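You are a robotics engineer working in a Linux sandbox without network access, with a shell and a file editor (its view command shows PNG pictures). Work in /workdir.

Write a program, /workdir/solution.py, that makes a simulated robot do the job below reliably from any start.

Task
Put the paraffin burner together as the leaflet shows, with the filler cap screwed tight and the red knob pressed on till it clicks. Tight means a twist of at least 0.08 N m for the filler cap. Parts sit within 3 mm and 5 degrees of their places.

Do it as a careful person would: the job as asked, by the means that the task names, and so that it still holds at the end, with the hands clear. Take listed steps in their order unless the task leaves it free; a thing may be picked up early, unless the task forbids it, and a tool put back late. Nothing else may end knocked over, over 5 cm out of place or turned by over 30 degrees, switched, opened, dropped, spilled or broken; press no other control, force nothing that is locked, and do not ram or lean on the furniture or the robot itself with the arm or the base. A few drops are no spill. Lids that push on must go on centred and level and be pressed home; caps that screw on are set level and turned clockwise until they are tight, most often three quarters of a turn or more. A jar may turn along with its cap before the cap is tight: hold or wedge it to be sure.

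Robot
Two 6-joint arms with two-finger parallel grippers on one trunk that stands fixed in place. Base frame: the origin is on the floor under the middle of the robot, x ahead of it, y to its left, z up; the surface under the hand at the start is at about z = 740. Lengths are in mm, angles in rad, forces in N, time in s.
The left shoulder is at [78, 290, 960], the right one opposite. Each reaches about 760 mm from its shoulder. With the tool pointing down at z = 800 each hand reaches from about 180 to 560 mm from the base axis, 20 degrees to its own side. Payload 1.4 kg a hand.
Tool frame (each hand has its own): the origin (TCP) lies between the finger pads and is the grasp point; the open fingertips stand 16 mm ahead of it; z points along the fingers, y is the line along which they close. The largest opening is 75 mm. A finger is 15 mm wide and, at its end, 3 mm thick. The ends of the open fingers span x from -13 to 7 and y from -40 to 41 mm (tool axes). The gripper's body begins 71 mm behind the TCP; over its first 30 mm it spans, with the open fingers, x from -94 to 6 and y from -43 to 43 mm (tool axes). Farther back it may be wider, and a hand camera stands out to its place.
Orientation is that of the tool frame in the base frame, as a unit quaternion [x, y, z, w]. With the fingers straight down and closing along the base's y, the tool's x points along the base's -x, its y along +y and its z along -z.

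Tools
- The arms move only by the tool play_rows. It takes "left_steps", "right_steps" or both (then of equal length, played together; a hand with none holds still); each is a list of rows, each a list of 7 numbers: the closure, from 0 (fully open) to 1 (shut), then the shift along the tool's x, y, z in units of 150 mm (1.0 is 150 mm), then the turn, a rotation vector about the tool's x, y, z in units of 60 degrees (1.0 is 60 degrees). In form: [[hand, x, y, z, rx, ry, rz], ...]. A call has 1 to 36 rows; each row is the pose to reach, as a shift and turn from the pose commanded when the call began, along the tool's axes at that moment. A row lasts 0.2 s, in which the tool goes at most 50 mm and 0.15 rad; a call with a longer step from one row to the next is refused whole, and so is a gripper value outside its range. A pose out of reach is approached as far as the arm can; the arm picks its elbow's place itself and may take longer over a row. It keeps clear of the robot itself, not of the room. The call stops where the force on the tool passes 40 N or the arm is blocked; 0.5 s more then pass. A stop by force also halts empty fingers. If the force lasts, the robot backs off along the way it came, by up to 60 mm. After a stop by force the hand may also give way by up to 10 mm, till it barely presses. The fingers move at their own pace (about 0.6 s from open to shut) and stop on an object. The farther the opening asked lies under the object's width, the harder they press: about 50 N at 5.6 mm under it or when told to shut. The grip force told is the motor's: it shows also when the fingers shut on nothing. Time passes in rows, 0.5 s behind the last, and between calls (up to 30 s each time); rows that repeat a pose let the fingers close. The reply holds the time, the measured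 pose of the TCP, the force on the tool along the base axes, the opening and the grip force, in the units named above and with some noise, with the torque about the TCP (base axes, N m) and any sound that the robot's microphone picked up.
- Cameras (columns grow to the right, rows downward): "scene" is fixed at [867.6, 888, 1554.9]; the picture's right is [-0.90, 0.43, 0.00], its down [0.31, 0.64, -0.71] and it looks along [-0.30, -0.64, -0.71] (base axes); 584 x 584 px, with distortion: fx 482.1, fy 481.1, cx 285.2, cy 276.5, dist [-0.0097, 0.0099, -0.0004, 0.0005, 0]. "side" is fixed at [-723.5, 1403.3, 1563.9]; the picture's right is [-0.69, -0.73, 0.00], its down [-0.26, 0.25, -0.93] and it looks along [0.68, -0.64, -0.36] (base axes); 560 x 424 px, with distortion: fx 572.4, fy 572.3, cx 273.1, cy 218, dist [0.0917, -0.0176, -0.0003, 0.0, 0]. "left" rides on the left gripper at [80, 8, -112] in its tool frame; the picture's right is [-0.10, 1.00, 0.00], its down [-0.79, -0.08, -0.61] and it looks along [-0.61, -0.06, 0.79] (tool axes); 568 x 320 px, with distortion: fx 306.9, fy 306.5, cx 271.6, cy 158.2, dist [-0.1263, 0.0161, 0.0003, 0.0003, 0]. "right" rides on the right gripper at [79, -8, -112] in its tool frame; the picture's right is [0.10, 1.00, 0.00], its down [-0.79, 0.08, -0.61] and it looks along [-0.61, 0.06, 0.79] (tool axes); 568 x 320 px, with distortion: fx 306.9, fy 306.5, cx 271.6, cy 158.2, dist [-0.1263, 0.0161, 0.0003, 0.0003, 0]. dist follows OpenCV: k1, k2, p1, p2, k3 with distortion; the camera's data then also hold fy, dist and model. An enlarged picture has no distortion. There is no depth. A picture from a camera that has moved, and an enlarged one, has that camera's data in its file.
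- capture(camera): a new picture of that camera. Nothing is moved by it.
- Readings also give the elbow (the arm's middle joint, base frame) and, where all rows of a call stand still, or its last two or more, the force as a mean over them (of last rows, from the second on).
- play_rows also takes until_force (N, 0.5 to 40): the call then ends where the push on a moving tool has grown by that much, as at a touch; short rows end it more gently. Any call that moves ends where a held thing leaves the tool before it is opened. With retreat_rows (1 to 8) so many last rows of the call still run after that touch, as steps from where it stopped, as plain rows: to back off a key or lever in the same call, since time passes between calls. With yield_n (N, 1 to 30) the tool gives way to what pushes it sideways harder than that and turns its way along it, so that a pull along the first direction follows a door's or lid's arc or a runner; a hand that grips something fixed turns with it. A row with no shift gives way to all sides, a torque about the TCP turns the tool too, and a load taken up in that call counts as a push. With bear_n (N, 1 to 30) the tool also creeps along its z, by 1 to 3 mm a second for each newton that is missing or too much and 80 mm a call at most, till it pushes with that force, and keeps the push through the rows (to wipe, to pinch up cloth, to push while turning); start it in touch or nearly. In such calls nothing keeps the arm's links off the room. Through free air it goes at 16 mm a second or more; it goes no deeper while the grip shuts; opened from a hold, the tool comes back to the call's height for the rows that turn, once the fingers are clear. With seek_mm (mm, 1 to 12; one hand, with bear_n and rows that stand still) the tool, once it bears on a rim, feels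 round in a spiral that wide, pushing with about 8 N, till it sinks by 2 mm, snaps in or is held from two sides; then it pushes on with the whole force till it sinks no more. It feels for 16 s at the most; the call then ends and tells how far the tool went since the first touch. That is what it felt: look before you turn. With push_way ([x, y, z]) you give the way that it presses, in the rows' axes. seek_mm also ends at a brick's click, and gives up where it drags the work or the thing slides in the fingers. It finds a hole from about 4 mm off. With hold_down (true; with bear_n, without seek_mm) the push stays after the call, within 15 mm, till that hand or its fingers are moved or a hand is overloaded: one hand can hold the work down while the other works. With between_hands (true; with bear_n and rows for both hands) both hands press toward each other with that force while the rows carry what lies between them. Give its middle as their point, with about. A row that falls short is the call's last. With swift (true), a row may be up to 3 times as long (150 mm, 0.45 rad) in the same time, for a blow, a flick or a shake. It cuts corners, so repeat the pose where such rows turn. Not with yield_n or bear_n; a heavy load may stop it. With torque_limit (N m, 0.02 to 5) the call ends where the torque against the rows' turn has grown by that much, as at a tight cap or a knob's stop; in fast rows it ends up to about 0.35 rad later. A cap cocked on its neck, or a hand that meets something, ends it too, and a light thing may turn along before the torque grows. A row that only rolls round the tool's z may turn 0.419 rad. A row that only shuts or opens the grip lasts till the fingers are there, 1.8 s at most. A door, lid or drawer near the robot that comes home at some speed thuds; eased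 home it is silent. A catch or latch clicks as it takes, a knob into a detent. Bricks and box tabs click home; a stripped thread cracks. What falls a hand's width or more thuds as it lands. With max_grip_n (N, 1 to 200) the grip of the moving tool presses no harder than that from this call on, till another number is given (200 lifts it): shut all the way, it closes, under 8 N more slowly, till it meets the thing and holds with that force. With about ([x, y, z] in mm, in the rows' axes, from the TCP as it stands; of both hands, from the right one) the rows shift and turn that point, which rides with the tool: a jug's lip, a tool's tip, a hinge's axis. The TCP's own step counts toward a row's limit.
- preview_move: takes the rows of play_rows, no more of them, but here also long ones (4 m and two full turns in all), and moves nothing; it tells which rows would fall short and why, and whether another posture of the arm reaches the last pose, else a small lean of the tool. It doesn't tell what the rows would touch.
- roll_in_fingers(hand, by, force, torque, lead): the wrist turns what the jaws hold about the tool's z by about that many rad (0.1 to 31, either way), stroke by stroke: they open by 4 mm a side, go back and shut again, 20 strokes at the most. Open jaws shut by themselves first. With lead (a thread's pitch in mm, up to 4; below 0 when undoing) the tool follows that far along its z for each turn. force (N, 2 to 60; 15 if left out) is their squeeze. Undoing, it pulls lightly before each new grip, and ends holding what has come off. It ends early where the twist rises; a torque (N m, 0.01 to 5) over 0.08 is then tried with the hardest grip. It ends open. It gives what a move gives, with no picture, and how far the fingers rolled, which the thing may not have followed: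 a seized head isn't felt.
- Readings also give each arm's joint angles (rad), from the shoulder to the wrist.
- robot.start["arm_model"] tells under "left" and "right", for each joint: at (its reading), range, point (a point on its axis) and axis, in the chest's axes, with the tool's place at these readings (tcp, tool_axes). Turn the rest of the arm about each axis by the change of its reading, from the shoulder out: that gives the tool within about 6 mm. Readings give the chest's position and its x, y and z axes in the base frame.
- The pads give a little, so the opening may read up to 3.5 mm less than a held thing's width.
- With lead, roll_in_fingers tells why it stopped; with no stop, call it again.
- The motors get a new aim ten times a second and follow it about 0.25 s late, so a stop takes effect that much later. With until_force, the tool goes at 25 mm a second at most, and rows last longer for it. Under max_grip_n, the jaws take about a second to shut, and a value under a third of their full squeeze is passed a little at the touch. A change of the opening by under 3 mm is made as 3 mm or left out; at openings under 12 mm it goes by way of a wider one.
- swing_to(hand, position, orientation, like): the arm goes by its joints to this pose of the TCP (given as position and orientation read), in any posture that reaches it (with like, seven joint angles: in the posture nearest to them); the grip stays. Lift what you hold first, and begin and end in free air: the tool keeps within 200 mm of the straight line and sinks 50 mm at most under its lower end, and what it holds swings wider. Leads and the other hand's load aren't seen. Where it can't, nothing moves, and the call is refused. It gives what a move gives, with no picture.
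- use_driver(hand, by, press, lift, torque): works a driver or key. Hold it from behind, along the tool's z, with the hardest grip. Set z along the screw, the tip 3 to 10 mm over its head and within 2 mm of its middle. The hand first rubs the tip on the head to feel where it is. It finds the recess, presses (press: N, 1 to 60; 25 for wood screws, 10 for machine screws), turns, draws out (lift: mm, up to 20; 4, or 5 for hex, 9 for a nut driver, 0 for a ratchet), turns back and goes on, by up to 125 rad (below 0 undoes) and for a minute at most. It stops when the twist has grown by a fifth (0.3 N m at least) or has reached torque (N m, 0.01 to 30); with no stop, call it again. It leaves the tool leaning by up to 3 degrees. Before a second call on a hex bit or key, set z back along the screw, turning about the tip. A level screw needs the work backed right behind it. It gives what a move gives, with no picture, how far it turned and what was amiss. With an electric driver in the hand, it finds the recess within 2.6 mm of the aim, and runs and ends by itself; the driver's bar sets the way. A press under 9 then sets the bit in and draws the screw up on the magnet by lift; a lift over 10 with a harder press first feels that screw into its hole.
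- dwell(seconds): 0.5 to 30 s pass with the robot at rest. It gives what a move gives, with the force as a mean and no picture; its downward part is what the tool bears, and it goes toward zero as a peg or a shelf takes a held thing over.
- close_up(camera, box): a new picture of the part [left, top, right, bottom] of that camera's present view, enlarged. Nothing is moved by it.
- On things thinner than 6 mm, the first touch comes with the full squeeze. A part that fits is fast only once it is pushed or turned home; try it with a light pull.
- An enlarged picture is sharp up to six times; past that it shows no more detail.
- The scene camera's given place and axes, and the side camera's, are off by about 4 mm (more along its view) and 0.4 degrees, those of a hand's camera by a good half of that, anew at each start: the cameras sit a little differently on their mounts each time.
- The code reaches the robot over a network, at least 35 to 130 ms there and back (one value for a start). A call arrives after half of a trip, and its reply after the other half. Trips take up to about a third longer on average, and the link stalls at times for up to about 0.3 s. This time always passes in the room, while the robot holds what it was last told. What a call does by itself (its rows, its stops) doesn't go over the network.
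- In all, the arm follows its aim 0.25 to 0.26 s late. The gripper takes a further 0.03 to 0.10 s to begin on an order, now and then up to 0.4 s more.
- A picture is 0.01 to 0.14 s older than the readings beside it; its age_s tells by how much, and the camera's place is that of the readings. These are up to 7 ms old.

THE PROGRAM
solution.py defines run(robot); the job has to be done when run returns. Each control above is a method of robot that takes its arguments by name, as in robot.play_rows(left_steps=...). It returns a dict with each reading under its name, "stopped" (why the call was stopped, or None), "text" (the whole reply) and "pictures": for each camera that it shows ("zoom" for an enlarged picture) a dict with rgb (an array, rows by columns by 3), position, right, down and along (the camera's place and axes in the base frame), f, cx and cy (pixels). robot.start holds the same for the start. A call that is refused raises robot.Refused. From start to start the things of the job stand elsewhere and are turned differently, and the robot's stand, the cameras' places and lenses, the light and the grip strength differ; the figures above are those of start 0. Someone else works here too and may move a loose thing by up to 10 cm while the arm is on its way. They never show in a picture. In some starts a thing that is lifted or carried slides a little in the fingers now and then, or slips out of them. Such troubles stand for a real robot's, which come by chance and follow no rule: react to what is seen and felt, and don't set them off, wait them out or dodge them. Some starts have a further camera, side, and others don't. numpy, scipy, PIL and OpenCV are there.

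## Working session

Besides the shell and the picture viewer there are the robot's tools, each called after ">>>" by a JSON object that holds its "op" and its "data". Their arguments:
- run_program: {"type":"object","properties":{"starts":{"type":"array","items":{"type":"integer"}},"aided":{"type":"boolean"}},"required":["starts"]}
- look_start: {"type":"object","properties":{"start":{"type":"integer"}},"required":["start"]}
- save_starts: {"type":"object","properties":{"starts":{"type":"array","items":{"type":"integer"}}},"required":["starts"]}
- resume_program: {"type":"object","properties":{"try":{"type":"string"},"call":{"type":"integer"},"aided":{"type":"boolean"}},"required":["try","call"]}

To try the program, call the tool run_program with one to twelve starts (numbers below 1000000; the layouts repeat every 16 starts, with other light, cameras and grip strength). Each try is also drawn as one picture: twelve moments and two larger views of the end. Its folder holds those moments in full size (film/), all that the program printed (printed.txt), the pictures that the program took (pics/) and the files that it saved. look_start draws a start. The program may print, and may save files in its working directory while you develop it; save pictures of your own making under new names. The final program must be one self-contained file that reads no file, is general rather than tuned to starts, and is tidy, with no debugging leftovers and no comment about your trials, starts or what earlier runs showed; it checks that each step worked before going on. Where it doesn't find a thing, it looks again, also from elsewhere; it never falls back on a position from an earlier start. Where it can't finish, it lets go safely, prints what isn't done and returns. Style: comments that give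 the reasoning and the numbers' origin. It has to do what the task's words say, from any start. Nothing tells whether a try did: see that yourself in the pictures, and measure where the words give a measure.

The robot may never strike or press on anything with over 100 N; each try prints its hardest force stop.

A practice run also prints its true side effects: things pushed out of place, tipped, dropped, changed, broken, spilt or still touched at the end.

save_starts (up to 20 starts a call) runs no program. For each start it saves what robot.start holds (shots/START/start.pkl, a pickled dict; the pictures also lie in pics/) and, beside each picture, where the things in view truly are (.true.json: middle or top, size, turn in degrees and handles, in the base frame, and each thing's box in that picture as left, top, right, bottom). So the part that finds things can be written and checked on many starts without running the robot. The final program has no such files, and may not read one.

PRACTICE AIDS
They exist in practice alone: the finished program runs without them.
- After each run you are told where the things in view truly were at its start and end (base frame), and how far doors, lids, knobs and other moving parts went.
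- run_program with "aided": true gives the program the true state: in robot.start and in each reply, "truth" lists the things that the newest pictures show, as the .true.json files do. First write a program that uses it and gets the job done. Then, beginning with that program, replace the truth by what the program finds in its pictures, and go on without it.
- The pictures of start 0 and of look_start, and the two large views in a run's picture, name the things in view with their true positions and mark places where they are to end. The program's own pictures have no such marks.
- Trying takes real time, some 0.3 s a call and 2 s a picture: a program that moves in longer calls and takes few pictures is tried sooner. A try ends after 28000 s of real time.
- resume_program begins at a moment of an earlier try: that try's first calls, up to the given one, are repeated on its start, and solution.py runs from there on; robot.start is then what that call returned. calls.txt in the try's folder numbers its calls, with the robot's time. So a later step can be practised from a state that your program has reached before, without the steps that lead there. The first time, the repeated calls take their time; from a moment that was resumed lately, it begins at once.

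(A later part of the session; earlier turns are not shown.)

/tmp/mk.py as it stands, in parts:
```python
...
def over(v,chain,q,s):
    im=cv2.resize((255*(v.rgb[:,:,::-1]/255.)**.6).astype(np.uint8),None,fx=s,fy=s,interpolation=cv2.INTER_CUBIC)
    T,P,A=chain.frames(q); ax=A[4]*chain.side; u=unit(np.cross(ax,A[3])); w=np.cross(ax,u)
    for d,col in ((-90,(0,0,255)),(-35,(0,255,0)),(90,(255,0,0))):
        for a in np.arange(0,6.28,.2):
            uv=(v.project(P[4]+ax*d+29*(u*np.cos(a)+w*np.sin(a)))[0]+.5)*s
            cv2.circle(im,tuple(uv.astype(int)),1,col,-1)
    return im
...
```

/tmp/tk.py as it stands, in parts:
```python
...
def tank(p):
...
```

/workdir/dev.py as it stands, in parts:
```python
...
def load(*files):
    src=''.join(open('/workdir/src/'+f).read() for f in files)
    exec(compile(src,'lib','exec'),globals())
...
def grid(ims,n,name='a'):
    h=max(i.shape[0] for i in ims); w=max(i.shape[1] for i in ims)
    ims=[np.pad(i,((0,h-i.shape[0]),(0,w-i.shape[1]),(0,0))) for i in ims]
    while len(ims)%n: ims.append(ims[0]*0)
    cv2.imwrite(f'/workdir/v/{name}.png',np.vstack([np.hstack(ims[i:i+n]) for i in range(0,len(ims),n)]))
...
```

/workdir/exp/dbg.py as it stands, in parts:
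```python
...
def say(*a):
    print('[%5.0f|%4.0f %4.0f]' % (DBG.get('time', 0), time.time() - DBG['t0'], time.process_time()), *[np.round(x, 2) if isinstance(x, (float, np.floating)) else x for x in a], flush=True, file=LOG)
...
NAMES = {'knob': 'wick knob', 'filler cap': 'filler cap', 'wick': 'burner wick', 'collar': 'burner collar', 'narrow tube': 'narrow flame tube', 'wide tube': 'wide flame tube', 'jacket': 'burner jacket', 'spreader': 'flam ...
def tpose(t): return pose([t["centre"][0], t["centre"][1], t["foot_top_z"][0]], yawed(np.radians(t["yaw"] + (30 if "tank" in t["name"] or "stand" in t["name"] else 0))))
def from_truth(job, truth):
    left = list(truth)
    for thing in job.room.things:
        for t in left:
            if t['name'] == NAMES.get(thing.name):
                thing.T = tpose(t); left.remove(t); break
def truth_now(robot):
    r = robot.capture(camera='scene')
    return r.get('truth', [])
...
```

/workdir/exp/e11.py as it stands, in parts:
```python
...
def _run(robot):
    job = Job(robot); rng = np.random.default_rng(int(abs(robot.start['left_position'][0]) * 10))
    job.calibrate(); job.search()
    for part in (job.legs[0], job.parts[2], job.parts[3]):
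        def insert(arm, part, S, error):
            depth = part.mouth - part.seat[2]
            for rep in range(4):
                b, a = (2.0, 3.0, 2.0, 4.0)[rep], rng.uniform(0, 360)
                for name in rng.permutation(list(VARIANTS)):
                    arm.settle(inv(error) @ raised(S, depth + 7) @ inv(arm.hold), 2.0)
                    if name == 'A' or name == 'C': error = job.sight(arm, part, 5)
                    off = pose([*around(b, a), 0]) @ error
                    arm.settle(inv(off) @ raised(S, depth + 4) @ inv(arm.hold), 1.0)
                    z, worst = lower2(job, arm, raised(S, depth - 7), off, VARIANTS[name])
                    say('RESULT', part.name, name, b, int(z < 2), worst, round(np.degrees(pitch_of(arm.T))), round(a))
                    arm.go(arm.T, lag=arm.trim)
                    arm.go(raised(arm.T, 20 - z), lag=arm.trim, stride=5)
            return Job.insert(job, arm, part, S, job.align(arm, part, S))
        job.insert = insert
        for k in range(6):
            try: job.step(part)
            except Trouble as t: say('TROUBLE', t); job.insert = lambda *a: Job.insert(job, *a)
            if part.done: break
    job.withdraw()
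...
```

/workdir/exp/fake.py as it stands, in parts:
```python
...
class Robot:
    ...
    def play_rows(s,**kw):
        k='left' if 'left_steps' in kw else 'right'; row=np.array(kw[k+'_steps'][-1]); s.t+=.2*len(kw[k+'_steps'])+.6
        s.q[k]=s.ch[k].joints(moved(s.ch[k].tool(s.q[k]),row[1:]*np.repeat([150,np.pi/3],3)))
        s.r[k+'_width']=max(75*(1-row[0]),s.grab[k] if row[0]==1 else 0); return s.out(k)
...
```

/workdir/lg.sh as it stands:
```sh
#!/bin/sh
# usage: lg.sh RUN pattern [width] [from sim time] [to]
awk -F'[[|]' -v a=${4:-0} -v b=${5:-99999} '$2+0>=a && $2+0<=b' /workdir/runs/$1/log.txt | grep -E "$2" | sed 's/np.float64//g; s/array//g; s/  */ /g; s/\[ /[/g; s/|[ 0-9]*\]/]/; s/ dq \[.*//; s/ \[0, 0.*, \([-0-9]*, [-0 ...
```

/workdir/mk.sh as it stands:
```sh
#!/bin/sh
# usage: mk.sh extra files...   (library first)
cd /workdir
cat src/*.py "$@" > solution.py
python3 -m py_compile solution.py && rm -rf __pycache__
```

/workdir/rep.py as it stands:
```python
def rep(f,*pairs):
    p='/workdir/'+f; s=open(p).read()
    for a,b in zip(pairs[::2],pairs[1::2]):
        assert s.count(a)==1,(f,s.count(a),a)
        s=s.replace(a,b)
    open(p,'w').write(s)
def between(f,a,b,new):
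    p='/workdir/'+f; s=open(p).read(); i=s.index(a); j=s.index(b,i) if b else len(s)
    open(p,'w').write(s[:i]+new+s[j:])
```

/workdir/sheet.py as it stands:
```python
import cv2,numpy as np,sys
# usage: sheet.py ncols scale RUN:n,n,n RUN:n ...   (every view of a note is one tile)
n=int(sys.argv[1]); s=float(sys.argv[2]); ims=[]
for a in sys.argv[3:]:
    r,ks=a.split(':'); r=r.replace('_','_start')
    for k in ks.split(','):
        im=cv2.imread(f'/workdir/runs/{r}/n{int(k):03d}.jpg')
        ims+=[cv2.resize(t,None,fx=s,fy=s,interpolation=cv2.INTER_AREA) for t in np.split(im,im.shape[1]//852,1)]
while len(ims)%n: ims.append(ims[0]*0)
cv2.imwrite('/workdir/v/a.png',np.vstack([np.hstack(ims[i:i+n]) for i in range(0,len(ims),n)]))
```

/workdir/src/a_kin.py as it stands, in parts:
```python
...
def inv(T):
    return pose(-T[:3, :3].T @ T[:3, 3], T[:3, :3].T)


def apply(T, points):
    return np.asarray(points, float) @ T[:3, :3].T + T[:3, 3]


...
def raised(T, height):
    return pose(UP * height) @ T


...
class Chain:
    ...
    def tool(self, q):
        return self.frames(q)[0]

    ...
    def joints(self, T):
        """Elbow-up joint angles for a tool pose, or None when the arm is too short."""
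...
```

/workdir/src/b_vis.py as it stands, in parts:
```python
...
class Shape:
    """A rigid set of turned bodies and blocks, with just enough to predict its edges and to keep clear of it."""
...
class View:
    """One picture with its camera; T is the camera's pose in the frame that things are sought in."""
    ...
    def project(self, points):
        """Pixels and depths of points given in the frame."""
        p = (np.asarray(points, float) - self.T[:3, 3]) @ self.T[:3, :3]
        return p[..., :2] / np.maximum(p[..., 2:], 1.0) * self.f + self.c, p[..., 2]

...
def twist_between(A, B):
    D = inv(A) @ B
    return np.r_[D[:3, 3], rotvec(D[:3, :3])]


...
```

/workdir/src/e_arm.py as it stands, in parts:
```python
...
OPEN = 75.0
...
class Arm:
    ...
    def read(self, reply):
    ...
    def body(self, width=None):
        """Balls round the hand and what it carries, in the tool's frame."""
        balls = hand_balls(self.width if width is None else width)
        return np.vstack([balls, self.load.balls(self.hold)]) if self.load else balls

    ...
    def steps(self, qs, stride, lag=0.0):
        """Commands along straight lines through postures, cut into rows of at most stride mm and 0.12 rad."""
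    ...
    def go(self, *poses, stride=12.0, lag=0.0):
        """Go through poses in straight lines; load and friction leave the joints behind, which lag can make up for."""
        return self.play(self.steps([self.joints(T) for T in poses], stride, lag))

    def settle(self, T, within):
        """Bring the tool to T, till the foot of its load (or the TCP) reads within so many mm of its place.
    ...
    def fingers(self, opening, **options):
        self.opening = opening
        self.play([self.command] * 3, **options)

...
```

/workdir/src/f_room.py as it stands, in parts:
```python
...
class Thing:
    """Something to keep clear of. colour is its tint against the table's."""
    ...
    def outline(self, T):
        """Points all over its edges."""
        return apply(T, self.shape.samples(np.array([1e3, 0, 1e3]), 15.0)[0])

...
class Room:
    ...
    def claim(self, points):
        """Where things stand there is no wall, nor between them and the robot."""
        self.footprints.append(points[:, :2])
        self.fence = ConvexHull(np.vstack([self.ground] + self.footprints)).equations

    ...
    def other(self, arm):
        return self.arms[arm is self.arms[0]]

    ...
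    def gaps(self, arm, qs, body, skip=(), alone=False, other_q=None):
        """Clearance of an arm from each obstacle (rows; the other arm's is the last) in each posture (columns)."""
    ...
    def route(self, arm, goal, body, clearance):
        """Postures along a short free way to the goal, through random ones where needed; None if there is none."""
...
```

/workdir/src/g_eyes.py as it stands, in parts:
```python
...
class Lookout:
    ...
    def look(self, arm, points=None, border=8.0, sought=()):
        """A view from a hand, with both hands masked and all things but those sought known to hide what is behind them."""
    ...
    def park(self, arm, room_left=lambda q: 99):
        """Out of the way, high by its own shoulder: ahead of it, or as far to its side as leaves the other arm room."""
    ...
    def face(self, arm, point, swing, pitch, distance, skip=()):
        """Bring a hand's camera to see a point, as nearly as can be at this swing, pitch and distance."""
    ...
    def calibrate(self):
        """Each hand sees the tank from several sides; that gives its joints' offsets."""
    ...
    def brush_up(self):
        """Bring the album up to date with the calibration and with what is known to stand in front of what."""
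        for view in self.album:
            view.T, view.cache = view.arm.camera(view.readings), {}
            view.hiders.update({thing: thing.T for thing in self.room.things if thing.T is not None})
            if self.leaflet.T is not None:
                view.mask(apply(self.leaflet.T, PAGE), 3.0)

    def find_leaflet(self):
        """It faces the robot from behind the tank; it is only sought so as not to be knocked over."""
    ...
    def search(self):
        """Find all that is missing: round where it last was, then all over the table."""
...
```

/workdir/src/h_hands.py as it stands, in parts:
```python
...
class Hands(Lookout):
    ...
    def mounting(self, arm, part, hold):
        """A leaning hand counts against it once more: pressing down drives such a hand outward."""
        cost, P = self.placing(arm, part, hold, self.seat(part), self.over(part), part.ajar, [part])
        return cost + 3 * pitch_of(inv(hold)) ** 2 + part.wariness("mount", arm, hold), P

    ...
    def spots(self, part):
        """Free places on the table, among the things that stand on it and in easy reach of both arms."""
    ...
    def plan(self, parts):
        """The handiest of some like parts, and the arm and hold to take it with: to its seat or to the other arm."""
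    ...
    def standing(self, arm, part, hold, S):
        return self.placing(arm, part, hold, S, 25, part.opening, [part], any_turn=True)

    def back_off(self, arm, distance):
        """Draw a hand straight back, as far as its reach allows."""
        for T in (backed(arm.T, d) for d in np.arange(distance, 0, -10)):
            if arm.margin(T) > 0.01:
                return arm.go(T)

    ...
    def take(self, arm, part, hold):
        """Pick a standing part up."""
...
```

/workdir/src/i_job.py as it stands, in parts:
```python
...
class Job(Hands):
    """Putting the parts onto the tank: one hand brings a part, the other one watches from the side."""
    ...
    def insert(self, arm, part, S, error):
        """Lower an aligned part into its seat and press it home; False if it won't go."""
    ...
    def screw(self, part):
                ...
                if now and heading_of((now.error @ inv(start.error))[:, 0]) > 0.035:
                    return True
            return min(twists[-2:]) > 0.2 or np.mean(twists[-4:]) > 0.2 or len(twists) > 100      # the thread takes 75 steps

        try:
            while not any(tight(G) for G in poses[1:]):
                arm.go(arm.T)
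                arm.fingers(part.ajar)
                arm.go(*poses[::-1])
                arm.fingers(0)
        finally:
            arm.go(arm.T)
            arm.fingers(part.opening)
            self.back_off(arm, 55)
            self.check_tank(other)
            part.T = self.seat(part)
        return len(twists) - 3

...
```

```bash
cd /workdir && ./lg.sh 021_start116 "" 150 1500 1580 | grep -v settle | head -20; ./lg.sh 021_start116 "after (collar|narrow|wide|jacket)" 120; for r in runs/021_*; do echo $r $(awk '/sight wide tube/{f=1} /after wide tube/{f=0} f&&/ at /{n++} END{print n}' $r/log.txt) $(grep "after collar" $r/log.txt | sed 's/  */ /g' | cut -c1-90); done; python3 sheet.py 1 0.6 021_116:92,96
```

```text
[1500] at [1.04 -0.96 7.85] tilt [-0.33 0.05] push 0 F [0. 0.5 4.6]
[1500] at [0.87 -0.7 7.94] tilt [-0.27 0.15] push 0 F [0.7 0.5 4.7]
[1508] at [-2.64 0.21 4.91] tilt [0.53 0. ] push 0.5 F [1.5 -1.5 -0.8]
[1509] at [0.2 -0.2 0.23] tilt [-0.1 -0. ] push 0 F [0.4 -0.2 -0.4]
[1509] #97 sight wide tube 0.5 -800 [0.04 0.51 -0.34] 0.47 652 [-1.14 0.67 -0.5 ] | part 0.44 303 dhold [-0.09 -0.19 -0.25 -0.07 -0.66 -0. ]
[1509] off [-0.56 -0.71 -7.78] tilt [0.36 0.3 ] sd [0.2 0.24 0.11 0.23 0.17 0.01]
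[1518] #98 cal 0.48 892
[1518] tank [456.42 187.11 739.85] 2.17 [0, 0] 95.51
[1518] #99 after wide tube 0.49 456 [-0.08 -0.89 -0.04] [0.04 0.09] 0.48 592 [0.49 0.31 -0.18] 0.45 685 [-1.16 0.6 -0.43]
[1518] TRUTH None
[1518] plan jacket 6.16 right 52.0 direct takes 2.11 mounts 1.29 direct 6.16
[1532] #100 see jacket 0.62 306 0.66 [1.85 -2.85 -1.33] 20
[1537] #101 see jacket 0.63 225 0.75 [-2.38 3.16 0.37] 10
[1537] grasp miss [-29.76 -3.42 -49.94 -0.38 -0.36 -0.11]
[1548] #102 see jacket 0.82 179 0.69 [0.02 -0.43 -0.01] 5
[1548] grasp miss [1.1 0.56 0.31 -0.23 0.15 -0.04]
[1550] width 58.5 34.1 [0.81 -0.38 0.5 -0.21 0.21 0.09]
[1557] #103 cal 0.45 1222
[1557] tank [456.37 187. 739.83] 2.17 [0, 0] 98.22
[1574] #104 no tank 0.74 -10 [0.03 -0.17 0. ]
[1151] #74 after collar 0.52 559 [-0.78 -1.27 -0.22] [0.14 0.17] 0.55 747 [-0.03 -0.13 0.39] 0.54 736 [-1.08 0.69 -0.43]
[1274] #85 after narrow tube 0.61 294 [-0.67 -0.16 0.26] [-0. 0.01] 0.53 603 [-0.73 0.3 0.38] 0.55 744 [1.72 -0.54 -0.74
[1518] #99 after wide tube 0.49 456 [-0.08 -0.89 -0.04] [0.04 0.09] 0.48 592 [0.49 0.31 -0.18] 0.45 685 [-1.16 0.6 -0.43
[1767] #116 after jacket 0.53 399 [0.31 -1.05 0.45] [-0.06 0.02] 0.55 491 [1.89 -0.64 0.11] 0.46 816 [1.33 -0.18 -0.36]
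runs/021_start112 9 [ 1035|1278 215] #78 after collar 0.49 560 [-0.15 0.96 -0.23] [ 0.05 -0.05] 0.51 780 [0.12
runs/021_start114 10 [ 1097|1346 224] #73 after collar 0.55 572 [ 1.23 0.45 -0.16] [-0.09 -0.06] 0.5 754 [-0.26
runs/021_start116 18 [ 1151|1367 214] #74 after collar 0.52 559 [-0.78 -1.27 -0.22] [0.14 0.17] 0.55 747 [-0.03
runs/021_start118 9 [ 986|1250 200] #69 after collar 0.55 586 [-0.39 -0.44 -0.2 ] [-0.14 -0.09] 0.56 782 [-0.0
runs/021_start119 13 [ 1048|1315 187] #73 after collar 0.52 546 [ 0.26 -0.1 -0.2 ] [-0.03 0.21] 0.55 786 [-0.58
runs/021_start120 8 [ 1201|1520 219] #82 after collar 0.54 544 [-0.16 -0.91 -0.15] [-0.11 0.06] 0.51 606 [-2.6
runs/021_start122 5 [ 1039|1275 216] #76 after collar 0.54 546 [ 0.47 1.02 -0.1 ] [-0.05 -0.29] 0.59 761 [-0.2
runs/021_start123 10 [ 1208|1446 219] #76 after collar 0.49 576 [ 0.36 -0.24 -0.15] [0.42 0.23] 0.51 732 [-0.32
```

View /workdir/v/a.png

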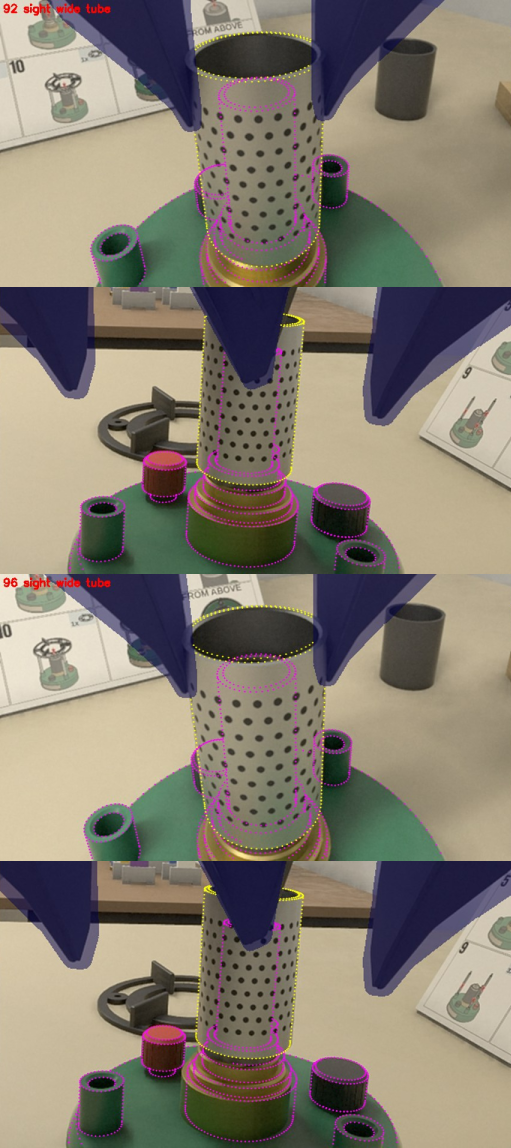

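```bash
cd /workdir && python3 - <<'E'
from rep import *
rep('src/i_job.py', """                arm.go(*poses[::-1])
                arm.fingers(0)
""", """                arm.go(*[raised(G, 3) for G in poses[::-1]], lag=arm.trim)
                arm.settle(raised(poses[0], 1.5), 1.5)
                arm.fingers(0)
""")
E
cat > exp/e12.py <<'E'

# practice only: let parts go on the way, to see how they land and to get pictures of that
def pack(v): return dict(T=v.T, q=v.readings, arm=v.arm.name, f=v.f, c=v.c, rgb=cv2.imencode('.png', v.rgb)[1], free=cv2.imencode('.png', v.free)[1], hiders=[(t.name, vars(t.shape), P) for t, P in v.hiders.items()])
def run(robot):
    job = Job(robot); rng = np.random.default_rng(int(robot.start['left_position'][0] * 10))
    job.calibrate()
    job.brush_up(); job.find_leaflet()
    tr = truth_now(robot); K = job.tank.T
    from_truth(job, tr); job.tank.T = K
    for t in job.room.things:
        if t.T is not None: t.missing = False; job.room.claim(t.outline(t.T))
    job.room.floor, job.album = job.calibration.table, []
    out = []
    for part in job.parts:
        try:
            if part.T is None: continue
            p, arm, hold = job.plan([part]); job.take(arm, part, hold)
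            cost, S = job.mounting(arm, part, arm.hold)
            if S is None: S = job.standing(arm, part, arm.hold, job.spots(part)[0])[1]; goal = raised(S, 30) @ inv(arm.hold)
            else: goal = raised(S, job.over(part)) @ inv(arm.hold)
            job.park(job.room.other(arm), lambda oq: job.room.gaps(arm, [arm.joints(goal)], arm.body(), other_q=oq)[-1, 0])
            rows = arm.steps(job.room.route(arm, goal, arm.body(), 22), 30)[:36]
            k = int(rng.uniform(.1, .8) * len(rows)); cl = float(np.clip(1 - part.opening / OPEN, 0, 1))
            R = [[1.0 if i < k else cl] + (twist_between(arm.command, T) / np.repeat([150, np.pi / 3], 3)).tolist() for i, T in enumerate(rows[:k + 3])]
            arm.read(robot.play_rows(**{arm.name + '_steps': R})); arm.command = rows[:k + 3][-1]; arm.opening = part.opening
            if arm.reply['stopped']: arm.command, arm.in_step = arm.chain.tool(arm.q), False
            at = apply(arm.T @ arm.hold, [0, 0, 0]); arm.load = None
            a = truth_now(robot); robot.dwell(seconds=5); 
            job.room.floor += 150; job.back_off(arm, 120); views = []
            for each, swing in ((arm, -.6), (arm, .6), (job.room.other(arm), 0)):
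                if each is not arm: job.park(arm)
                if job.face(each, np.r_[at[:2], 760], swing, .2, 420, job.room.things): views.append(pack(job.look(each)))
            job.park(job.room.other(arm)); job.room.floor -= 150
            b = truth_now(robot); new = lambda L: [t for t in L if t['name'] == NAMES[part.name] and not any(t['centre'] == u['centre'] for u in tr)]
            say('DROP', part.name, at, '->', [(t['centre'], t['tilt']) for t in new(a)], [(t['centre'], t['tilt'], t['yaw'], t['foot_top_z']) for t in new(b)])
            out.append(dict(name=part.name, at=at, truth=b, new=new(b), views=views)); tr = b
            pickle.dump(out, open('drops.pkl', 'wb'))
        except Exception as e:
            say('FAILED', part.name, repr(e)); job.room.floor = job.calibration.table
            for arm in job.arms:
                arm.fingers(OPEN); arm.load = None
E
./mk.sh exp/dbg.py exp/e12.py
```

```text
(no output)
```

>>> {"op": "run_program", "data": {"starts": [44,45,46,47], "aided": true}}

```text
start 44: the program ran to its end; ended at 1065 s after 393 calls; force stops 0; side effects: none; picture: runs/022_start44/film.png
truly, at the start (base frame, mm): paraffin burner tank middle [551.0, 160.0, 791.0], turned -88.0 degrees; burner wick middle [549.0, -336.0, 762.0], turned 97.0 degrees; burner collar middle [490.0, -66.0, 758.0], turned 60.0 degrees; narrow flame tube middle [577.0, -223.0, 773.0], turned 113.0 degrees; wide flame tube middle [687.0, 358.0, 780.0], turned -87.0 degrees; burner jacket middle [615.0, -78.0, 780.0], turned 51.0 degrees; flame spreader middle [460.0, 25.0, 754.0], turned 156.0 degrees; burner leg middle [452.0, -171.0, 819.0], turned -64.0 degrees; burner leg middle [474.0, -216.0, 819.0],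 turned -64.0 degrees; burner leg middle [496.0, -261.0, 819.0], turned -64.0 degrees; pot stand middle [563.0, 612.0, 753.0], turned 158.0 degrees; filler cap middle [431.0, 416.0, 749.0], turned 40.0 degrees; wick knob middle [377.0, 183.0, 749.0], turned -173.0 degrees; leg holder middle [474.0, -216.0, 756.0], turned -64.0 degrees
truly, at the end (base frame, mm):

start 45: the program ran to its end; ended at 1020 s after 386 calls; force stops 0; side effects: none; picture: runs/022_start45/film.png
truly, at the start (base frame, mm): paraffin burner tank middle [534.0, 136.0, 791.0], turned -102.0 degrees; burner wick middle [581.0, -83.0, 762.0], turned 3.0 degrees; burner collar middle [385.0, -38.0, 758.0], turned -124.0 degrees; narrow flame tube middle [363.0, -340.0, 773.0], turned -48.0 degrees; wide flame tube middle [358.0, 197.0, 780.0], turned -36.0 degrees; burner jacket middle [253.0, -167.0, 780.0], turned -174.0 degrees; flame spreader middle [644.0, -294.0, 754.0], turned 102.0 degrees; burner leg middle [467.0, -155.0, 819.0], turned -83.0 degrees; burner leg middle [473.0, -205.0, 819.0], turned -83.0 degrees; burner leg middle [479.0, -254.0, 819.0], turned -83.0 degrees; pot stand middle [631.0, 411.0, 753.0], turned 91.0 degrees; filler cap middle [346.0, 275.0, 749.0], turned -165.0 degrees; wick knob middle [462.0, 395.0, 749.0], turned -117.0 degrees; leg holder middle [473.0, -205.0, 756.0], turned -83.0 degrees
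truly, at the end (base frame, mm): paraffin burner tank middle [534.0, 135.0, 791.0], turned -102.0 degrees; burner wick middle [652.0, -37.0, 762.0], turned 22.0 degrees; burner collar middle [485.0, -12.0, 758.0], turned -138.0 degrees; narrow flame tube middle [393.0, -334.0, 773.0], turned -48.0 degrees; wide flame tube middle [321.0, 213.0, 766.0], turned -113.0 degrees; burner jacket middle [567.0, -99.0, 770.0], turned -160.0 degrees; flame spreader middle [549.0, -15.0, 754.0], turned -150.0 degrees; burner leg middle [432.0, 32.0, 746.0], turned 78.0 degrees; burner leg middle [607.0, 0.0, 746.0], turned -103.0 degrees; burner leg middle [598.0, -206.0, 747.0], turned -83.0 degrees; pot stand middle [650.0, 278.0, 753.0], turned 33.0 degrees; filler cap middle [491.0, 237.0, 749.0], turned 96.0 degrees; wick knob middle [638.0, 260.0, 753.0], turned 84.0 degrees; leg holder middle [470.0, -203.0, 756.0], turned -82.0 degrees

start 46: the program ran to its end; ended at 1004 s after 372 calls; force stops 0; side effects: ps inner on the floor; picture: runs/022_start46/film.png
truly, at the start (base frame, mm): paraffin burner tank middle [517.0, 268.0, 791.0], turned -89.0 degrees; burner wick middle [534.0, 73.0, 762.0], turned -175.0 degrees; burner collar middle [258.0, -88.0, 758.0], turned -157.0 degrees; narrow flame tube middle [399.0, 135.0, 773.0], turned 34.0 degrees; wide flame tube middle [314.0, 222.0, 780.0], turned 87.0 degrees; burner jacket middle [718.0, -75.0, 780.0], turned 179.0 degrees; flame spreader middle [410.0, -250.0, 754.0], turned -40.0 degrees; burner leg middle [487.0, -147.0, 819.0], turned -84.0 degrees; burner leg middle [492.0, -197.0, 819.0], turned -84.0 degrees; burner leg middle [498.0, -247.0, 819.0], turned -84.0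 degrees; pot stand middle [597.0, 585.0, 753.0], turned -142.0 degrees; filler cap middle [378.0, 421.0, 749.0], turned 31.0 degrees; wick knob middle [283.0, 290.0, 749.0], turned -66.0 degrees; leg holder middle [492.0, -197.0, 756.0], turned -84.0 degrees
truly, at the end (base frame, mm): paraffin burner tank middle [517.0, 268.0, 791.0], turned -89.0 degrees; burner wick middle [492.0, 135.0, 762.0], turned -178.0 degrees; burner collar middle [347.0, 65.0, 758.0], turned -150.0 degrees; narrow flame tube middle [448.0, 649.0, 15.0], turned -61.0 degrees; wide flame tube middle [332.0, 246.0, 766.0], turned 68.0 degrees; burner jacket middle [535.0, 111.0, 769.0], turned -31.0 degrees; flame spreader middle [345.0, 12.0, 754.0], turned -16.0 degrees; burner leg middle [525.0, -86.0, 810.0], turned -79.0 degrees; burner leg middle [649.0, 145.0, 747.0], turned 28.0 degrees; burner leg middle [579.0, -71.0, 747.0], turned -30.0 degrees; pot stand middle [577.0, 408.0, 783.0], turned -179.0 degrees; filler cap middle [403.0, 377.0, 749.0], turned 32.0 degrees; wick knob middle [371.0, 349.0, 753.0], turned -49.0 degrees; leg holder middle [489.0, -195.0, 756.0], turned -85.0 degrees

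start 47: the program ran to its end; ended at 1015 s after 376 calls; force stops 0; side effects: none; picture: runs/022_start47/film.png
truly, at the start (base frame, mm): paraffin burner tank middle [539.0, 186.0, 791.0], turned -168.0 degrees; burner wick middle [516.0, 15.0, 762.0], turned 16.0 degrees; burner collar middle [303.0, -224.0, 758.0], turned -87.0 degrees; narrow flame tube middle [691.0, -217.0, 773.0], turned -150.0 degrees; wide flame tube middle [520.0, 413.0, 780.0], turned -37.0 degrees; burner jacket middle [710.0, -22.0, 780.0], turned 32.0 degrees; flame spreader middle [347.0, -143.0, 754.0], turned -154.0 degrees; burner leg middle [523.0, -175.0, 819.0], turned -99.0 degrees; burner leg middle [515.0, -224.0, 819.0], turned -99.0 degrees; burner leg middle [507.0, -274.0, 819.0], turned -99.0 degrees; pot stand middle [390.0, 601.0, 753.0], turned -128.0 degrees; filler cap middle [406.0, 388.0, 749.0], turned -21.0 degrees; wick knob middle [291.0, 277.0, 749.0], turned 139.0 degrees; leg holder middle [515.0, -224.0, 756.0], turned -99.0 degrees
truly, at the end (base frame, mm): paraffin burner tank middle [539.0, 186.0, 791.0], turned -168.0 degrees; burner wick middle [654.0, 65.0, 762.0], turned 114.0 degrees; burner collar middle [496.0, 29.0, 758.0], turned -55.0 degrees; narrow flame tube middle [757.0, -121.0, 755.0], turned -175.0 degrees; wide flame tube middle [581.0, 465.0, 766.0], turned -8.0 degrees; burner jacket middle [714.0, 55.0, 770.0], turned 71.0 degrees; flame spreader middle [270.0, 64.0, 754.0], turned -93.0 degrees; burner leg middle [635.0, 82.0, 746.0], turned 144.0 degrees; burner leg middle [607.0, -99.0, 747.0], turned -16.0 degrees; burner leg middle [571.0, -41.0, 747.0], turned -17.0 degrees; pot stand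 middle [447.0, 535.0, 753.0], turned -138.0 degrees; filler cap middle [591.0, 305.0, 749.0], turned -53.0 degrees; wick knob middle [445.0, 233.0, 749.0], turned 139.0 degrees; leg holder middle [510.0, -221.0, 756.0], turned -100.0 degrees
```

```bash
cd /workdir; for r in 44 45 46 47; do echo == $r; ./lg.sh 022_start$r "DROP|FAILED" 200 | sed 's/\.0\b//g; s/\.[0-9]*//g; s/DROP //' | cut -c1-130; done
```

```text
== 44
[185] knob [437 159 806] -> [([411, 168, 749], 0)] [([411, 168, 749], 0, -169, [740, 759])]
[260] filler cap [504 285 828] -> [([569, 363, 749], 180)] [([569, 363, 749], 180, -159, [740, 758])]
[341] wick [585 -294 871] -> [] []
[421] collar [528 -19 799] -> [] []
[491] narrow tube [640 -169 809] -> [] []
[584] wide tube [601 169 877] -> [] []
[673] jacket [623 -29 785] -> [] []
[746] spreader [556 95 859] -> [] []
[817] leg [569 -124 876] -> [] []
[910] leg [626 70 944] -> [] []
[987] leg [573 -167 840] -> [] []
[1065] pot stand [627 367 908] -> [] []
== 45
[180] knob [572 269 865] -> [([628, 239, 753], 87)] [([629, 240, 753], 85, 75, [735, 770])]
[251] filler cap [473 215 877] -> [([491, 237, 749], 0)] [([491, 237, 749], 0, 96, [740, 758])]
[333] wick [564 -44 837] -> [([587, -49, 769], 36)] [([565, -55, 762], 0, 4, [740, 784])]
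[405] collar [445 29 846 ] -> [] []
[483] narrow tube [405 -333 791] -> [] []
[549] wide tube [400 174 811] -> [] []
[630] jacket [514 2 906] -> [([524, -114, 770], 90)] [([524, -114, 770], 90, -151, [728, 812])]
[707] spreader [676 -104 894] -> [([561, -43, 754], 0)] [([561, -43, 754], 0, -144, [740, 768])]
[790] leg [571 -18 886] -> [([432, 32, 746], 90), ([472, -204, 819], 0), ([479, -254, 819], 0)] [([432, 32, 746], 90, 78, [737, 75
[873] leg [637 63 873] -> [([607, 0, 746], 90), ([478, -252, 819], 0)] [([607, 0, 746], 90, -103, [737, 756]), ([478, -252, 819], 
[945] leg [509 -192 822] -> [([598, -206, 747], 90)] [([598, -206, 747], 90, -83, [739, 754])]
[1020] pot stand [639 232 912] -> [([650, 278, 753], 0)] [([650, 278, 753], 0, 33, [740, 766])]
== 46
[161] knob [426 262 834] -> [([368, 350, 753], 90)] [([371, 349, 753], 85, -49, [735, 770])]
[235] filler cap [412 353 814] -> [([403, 377, 749], 0)] [([403, 377, 749], 0, 32, [740, 758])]
[306] wick [540 157 820] -> [([531, 127, 762], 0)] [([531, 127, 762], 0, -169, [740, 784])]
[384] collar [410 30 864] -> [([347, 65, 758], 180)] [([347, 65, 758], 180, -150, [740, 776])]
[455] narrow tube [517 225 893] -> [([633, -36, 755], 90)] [([448, 649, 15], 90, -61, [-6, 36])]
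[525] wide tube [403 228 835] -> [([332, 246, 766], 90)] [([332, 246, 766], 90, 68, [732, 799])]
[608] jacket [619 -10 857] -> [([549, 103, 770], 90)] [([536, 111, 769], 90, -31, [728, 811])]
[686] spreader [438 -83 838] -> [([345, 12, 754], 0)] [([345, 12, 754], 0, -16, [740, 768])]
[760] leg [546 -59 837] -> [([526, -86, 810], 1), ([492, -196, 819], 0), ([498, -246, 819], 0)] [([525, -86, 810], 0, -79, [740, 8
[842] leg [608 110 901] -> [([611, 125, 753], 96), ([497, -244, 819], 0)] [([649, 145, 747], 90, 28, [737, 756]), ([497, -244, 819
[924] leg [543 -112 832] -> [([579, -71, 747], 90)] [([579, -71, 747], 90, -30, [737, 756])]
[1004] pot stand [585 389 860] -> [([577, 408, 783], 19)] [([577, 408, 783], 19, -179, [731, 835])]
== 47
[174] knob [394 250 824] -> [([445, 233, 749], 0)] [([445, 233, 749], 0, 139, [740, 759])]
[250] filler cap [557 314 897] -> [([591, 305, 749], 0)] [([591, 305, 749], 0, -53, [740, 758])]
[324] wick [577 122 869] -> [([673, 40, 762], 180)] [([673, 40, 762], 180, 122, [740, 784])]
[417] collar [526 39 888] -> [([496, 29, 758], 0)] [([496, 29, 758], 0, -55, [740, 776])]
[488] narrow tube [705 -7 888] -> [([674, -116, 755], 90)] [([655, -123, 755], 90, -158, [738, 772])]
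[566] wide tube [555 269 870 ] -> [([557, 469, 766], 90)] [([557, 469, 766], 90, -4, [732, 800])]
[633] jacket [678 99 872] -> [] []
[705] spreader [463 54 836] -> [] []
[788] leg [583 80 853] -> [] [([635, 82, 746], 90, 144, [737, 756]), ([515, -224, 819], 0, -99, [750, 889]), ([507, -273, 819], 0,
[863] leg [576 -132 817] -> [([605, -110, 777], 73), ([505, -271, 819], 0)] [([607, -99, 747], 90, -16, [738, 756]), ([505, -271, 
[944] leg [561 -88 848] -> [([571, -41, 747], 90)] [([571, -41, 747], 90, -17, [738, 755])]
[1015] pot stand [498 512 813] -> [([447, 535, 753], 0)] [([447, 535, 753], 0, -138, [740, 766])]
```

```bash
cd /workdir && cat > exp/dr.py <<'E'
import sys; sys.path.insert(0,'/workdir')
import dev
dev.load('e_arm.py','f_room.py','g_eyes.py','h_hands.py','i_job.py')
from dev import *
def unpack(d):
    v=View.__new__(View); v.T,v.f,v.c=d['T'],d['f'],d['c']; v.rgb=cv2.imdecode(d['rgb'],1); v.free=cv2.imdecode(d['free'],0); v.size=np.array(v.rgb.shape[1::-1]); v.cache={}
    v.hiders={Thing(n,Shape(**s)):P for n,s,P in d['hiders']}; return v
def drops(s): return pickle.load(open(f'/workdir/runs/022_start{s}/drops.pkl','rb'))
if __name__=='__main__':
    ims=[]
    for s,k in [(44,1),(45,0),(46,0),(46,3),(47,2),(47,4),(47,5),(45,6),(45,8),(46,10),(47,9),(46,11)]:
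        d=drops(s)[k]; t=d['new'][0]
        for vd in d['views'][:2]:
            v=unpack(vd); uv,z=v.project(t['centre']); h=max(t['size'])*.9*v.f[0]/z; sc=90/h
            im=(255*(v.rgb[:,:,::-1]/255.)**.7).astype(np.uint8)
            ims.append(cv2.warpAffine(im,np.array([[-sc,0,90+uv[0]*sc],[0,-sc,90+uv[1]*sc]]),(180,180),flags=cv2.INTER_CUBIC))
    grid(ims,6)
E
python3 exp/dr.py; cat exp/fake.py
```

```text
# kinematic dry run on the saved layouts: no vision, no contact
import sys, pickle, time, glob
src=''.join(open(f).read() for f in sorted(glob.glob('/workdir/src/*.py')))
exec(compile(src,'lib','exec'),globals())
np.set_printoptions(precision=1,suppress=True,linewidth=200)
DBG={}; OUT=[]; VERB=len(sys.argv)>2
def say(*a):
    if VERB and not a[0].startswith((' ','grasp','width')): print(*[round(float(x),1) if isinstance(x,float) else x for x in a],flush=True)
    if a[0]=='TROUBLE' and sum('!' in o for o in OUT[-6:])>2 and 'no hand' in str(a[2]): raise SystemExit
    if a[0]=='plan': OUT.append('\n  %-11s %4.1f %s%3.0f %s'%(a[1],a[2],a[3][0],a[4],'' if a[5]=='direct' else '(direct %.0f)'%a[-1]))
    if a[0]=='set down at': OUT.append(' ->%s'%a[1].round())
    if a[0]=='screw': OUT.append(' screw %s%.0f/%d'%(a[1][0],a[2],a[3]))
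    if a[0]=='TROUBLE': OUT.append(' !%s'%a[2])
def note(*a): pass
NAMES = {'knob': 'wick knob', 'filler cap': 'filler cap', 'wick': 'burner wick', 'collar': 'burner collar', 'narrow tube': 'narrow flame tube', 'wide tube': 'wide flame tube', 'jacket': 'burner jacket', 'spreader': 'flame spreader', 'leg': 'burner leg', 'pot stand': 'pot stand', 'tank': 'paraffin burner tank', 'leg holder': 'leg holder'}
def tpose(t): return pose([t["centre"][0], t["centre"][1], t["foot_top_z"][0]], yawed(np.radians(t["yaw"] + (30 if "tank" in t["name"] or "stand" in t["name"] else 0))))
class Robot:
    Refused=type('R',(Exception,),{})
    def __init__(s,n):
        s.start=pickle.load(open(f'/workdir/shots/{n}/start.pkl','rb')); s.r=dict(s.start); s.ch={'left':Chain(1),'right':Chain(-1)}; s.t=0
        s.q={k:np.delete(s.start[k+'_joint angles'],2) for k in s.ch}; s.grab={'left':0,'right':0}
    def out(s,k):
        s.r[k+'_joint angles']=np.insert(s.q[k],2,0); s.r[k+'_position']=s.ch[k].tool(s.q[k])[:3,3]; s.r['text']='snap'; s.r[k+'_moment']=[0,0,0.3 if s.t>1e9 else 0]; return dict(s.r)
    def play_rows(s,**kw):
        k='left' if 'left_steps' in kw else 'right'; row=np.array(kw[k+'_steps'][-1]); s.t+=.2*len(kw[k+'_steps'])+.6
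        s.q[k]=s.ch[k].joints(moved(s.ch[k].tool(s.q[k]),row[1:]*np.repeat([150,np.pi/3],3)))
        s.r[k+'_width']=max(75*(1-row[0]),s.grab[k] if row[0]==1 else 0); return s.out(k)
    def swing_to(s,hand,**kw): return s.out(hand)
rng=np.random.default_rng(1)
class Fake(Job):
    def look(s,*a,**k): return None
    def calibrate(s): s.tank.T=s.true['paraffin burner tank']; s.tank.missing=False; s.room.claim(s.tank.outline(s.tank.T)); [s.park(a) for a in s.arms]
    def sight_tank(s,arm): return True
    def search(s):
        if s.leaflet.T is not None: raise SystemExit
        for t in [s.holder]+s.parts:
            if t.missing: s.found(t,s.true[NAMES[t.name]])
        c=s.tank.T[:3,3]; h=heading_of(c)-0.22
        for r in range(800,1000,10):
            s.leaflet.T=pose([*(around(r,np.degrees(h))),740],yawed(h-np.pi/2))
            if all(LEAFLET.distance(apply(inv(s.leaflet.T),t.outline(t.T))).min()>35 for t in [s.tank,s.holder]+s.parts if t.T is not None): break
    def measure(s,arm,thing,T,reach,turn=0,hidden=None): s.robot.grab[arm.name]=thing.width; return pose(np.r_[rng.normal(0,.7,2),0])@T
    def review(s,*a): pass
    def travel(s,arm,goal,opening=None,polite=True):
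        ok=Job.travel(s,arm,goal,opening,polite)
        if not ok and VERB:
            names=['fence','floor','trunk']+[t.name for t in s.room.things if t.T is not None]+['own','other']
            body=arm.body() if opening is None else np.vstack([arm.body(),arm.body(opening)])
            print('NOWAY',arm.name,'margin %.2f'%arm.margin(goal),goal[:3,3],'other at',s.room.other(arm).T[:3,3])
            for tag,q in (('from',arm.q),('to',arm.joints(goal))):
                g=s.room.gaps(arm,[q],body)[:,0]; print('   ',tag,[(n,round(x)) for n,x in zip(names,g) if x<45])
        return ok
    def face(s,arm,point,*a):
        ok=Job.face(s,arm,point,*a)
        if not ok: OUT.append(' NOFACE'); VERB and print('NOFACE',arm.name,point,a[:3])
        elif VERB and a[2] in (230,400): print('   face',arm.name,'swing %.1f pitch %.1f d %.0f'%(wrap(facing(arm.T)-arm.bearing(point)),pitch_of(arm.T),np.linalg.norm(arm.camera(arm.readings)[:3,3]-point)),'wanted %.1f'%a[0],'angle to other %.0f'%np.degrees(wrap(facing(arm.T)-facing(s.room.other(arm).T))))
        return ok
    def sight_load(s,*a): pass
    def sight(s,*a): return np.eye(4)
    def anchored(s,*a,**k): return None
    def inspect(s,part): return s.seat(part)
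    def take(s,arm,part,hold):
        Job.take(s,arm,part,hold); g=apply(arm.hold,part.grip); arm.hold=pose(g+rng.normal(0,1.5,3)*[1,0,1])@pose(R=rot([0,rng.normal(0,.02),0]))@pose(-g)@arm.hold
L=pickle.load(open('/workdir/layouts.pkl','rb'))
for n in map(int,sys.argv[1].split(',')):
    t0=time.time(); job=Fake(Robot(n)); job.true={t['name']:tpose(t) for t in L[n]}; OUT.clear()
    lg=[np.array(t['centre']) for t in L[n] if 'leg' in t['name'] and 'hold' not in t['name']]
    if 'leg holder' not in job.true and lg: job.true['leg holder']=pose([*np.mean(lg,0)[:2],740],yawed(heading_of(lg[-1]-lg[0])))
    _p=print
    if not VERB: print=lambda *a:None
    try: job.assemble(); job.withdraw()
    except SystemExit: pass
    print=_p
    print('== layout',n,'done' if job.parts[-1].done else 'FAILED','cpu %.0f s, robot %.0f s'%(time.time()-t0,job.robot.t),' |'.join(' '.join(l.split()) for l in ''.join(OUT).split('\n')),flush=True)
```

View /workdir/v/a.png

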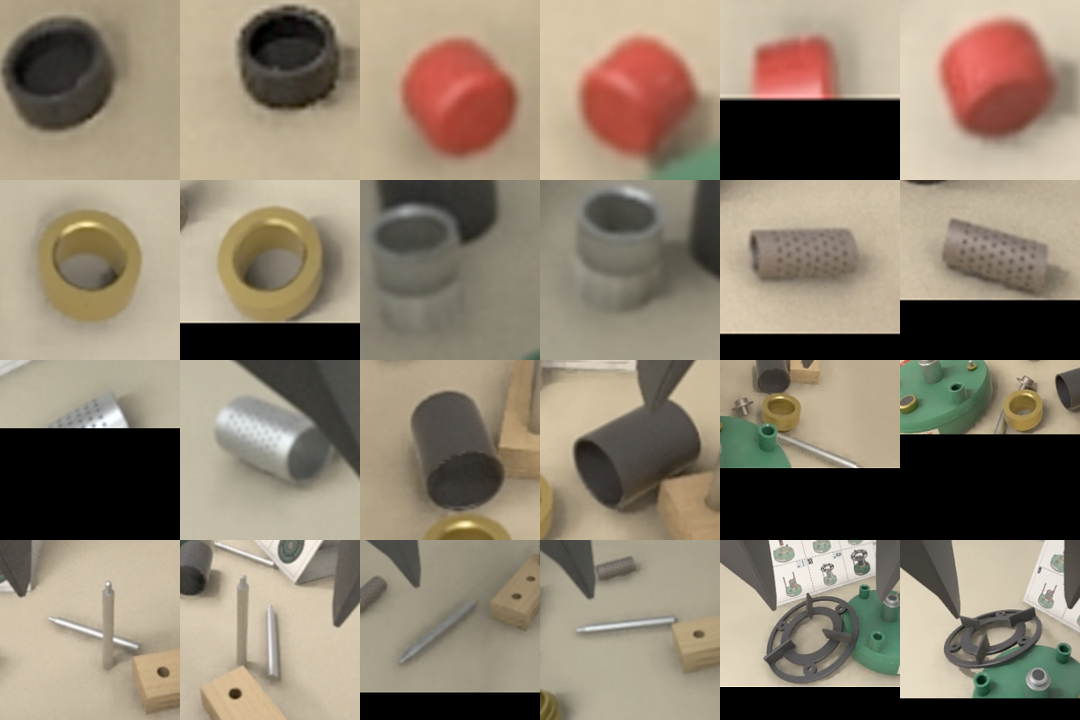

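```bash
cd /workdir && cat > exp/ends.py <<'E'
from dr import *
import re
def notes(pat,runs='021_*'):
    for r in sorted(glob.glob('/workdir/runs/'+runs)):
        for l in open(r+'/log.txt'):
            m=re.search(r'#(\d+) '+pat,l)
            if m: yield r,pickle.load(open(r+'/n%03d.pkl'%int(m[1]),'rb'))
if __name__=='__main__':
  ims=[]
  for name in ('wick','narrow tube','wide tube','jacket'):
    L=list(notes('after '+name))
    for r,n in L[:5]:
        v=unpack(n['views'][0]); sh,T=n['items'][1]; sh=Shape(**sh); t=Thing('',sh)
        uv,z=v.project(apply(T,t.middle)); h=t.size*v.f[0]/z; sc=110/h
        im=(255*(v.rgb[:,:,::-1]/255.)**.7).astype(np.uint8)
        ims.append(cv2.warpAffine(im,np.array([[-sc,0,100+uv[0]*sc],[0,-sc,110+uv[1]*sc]]),(200,220),flags=cv2.INTER_CUBIC))
  grid(ims,5)
E
cd exp && python3 ends.py
```

```text
(no output)
```

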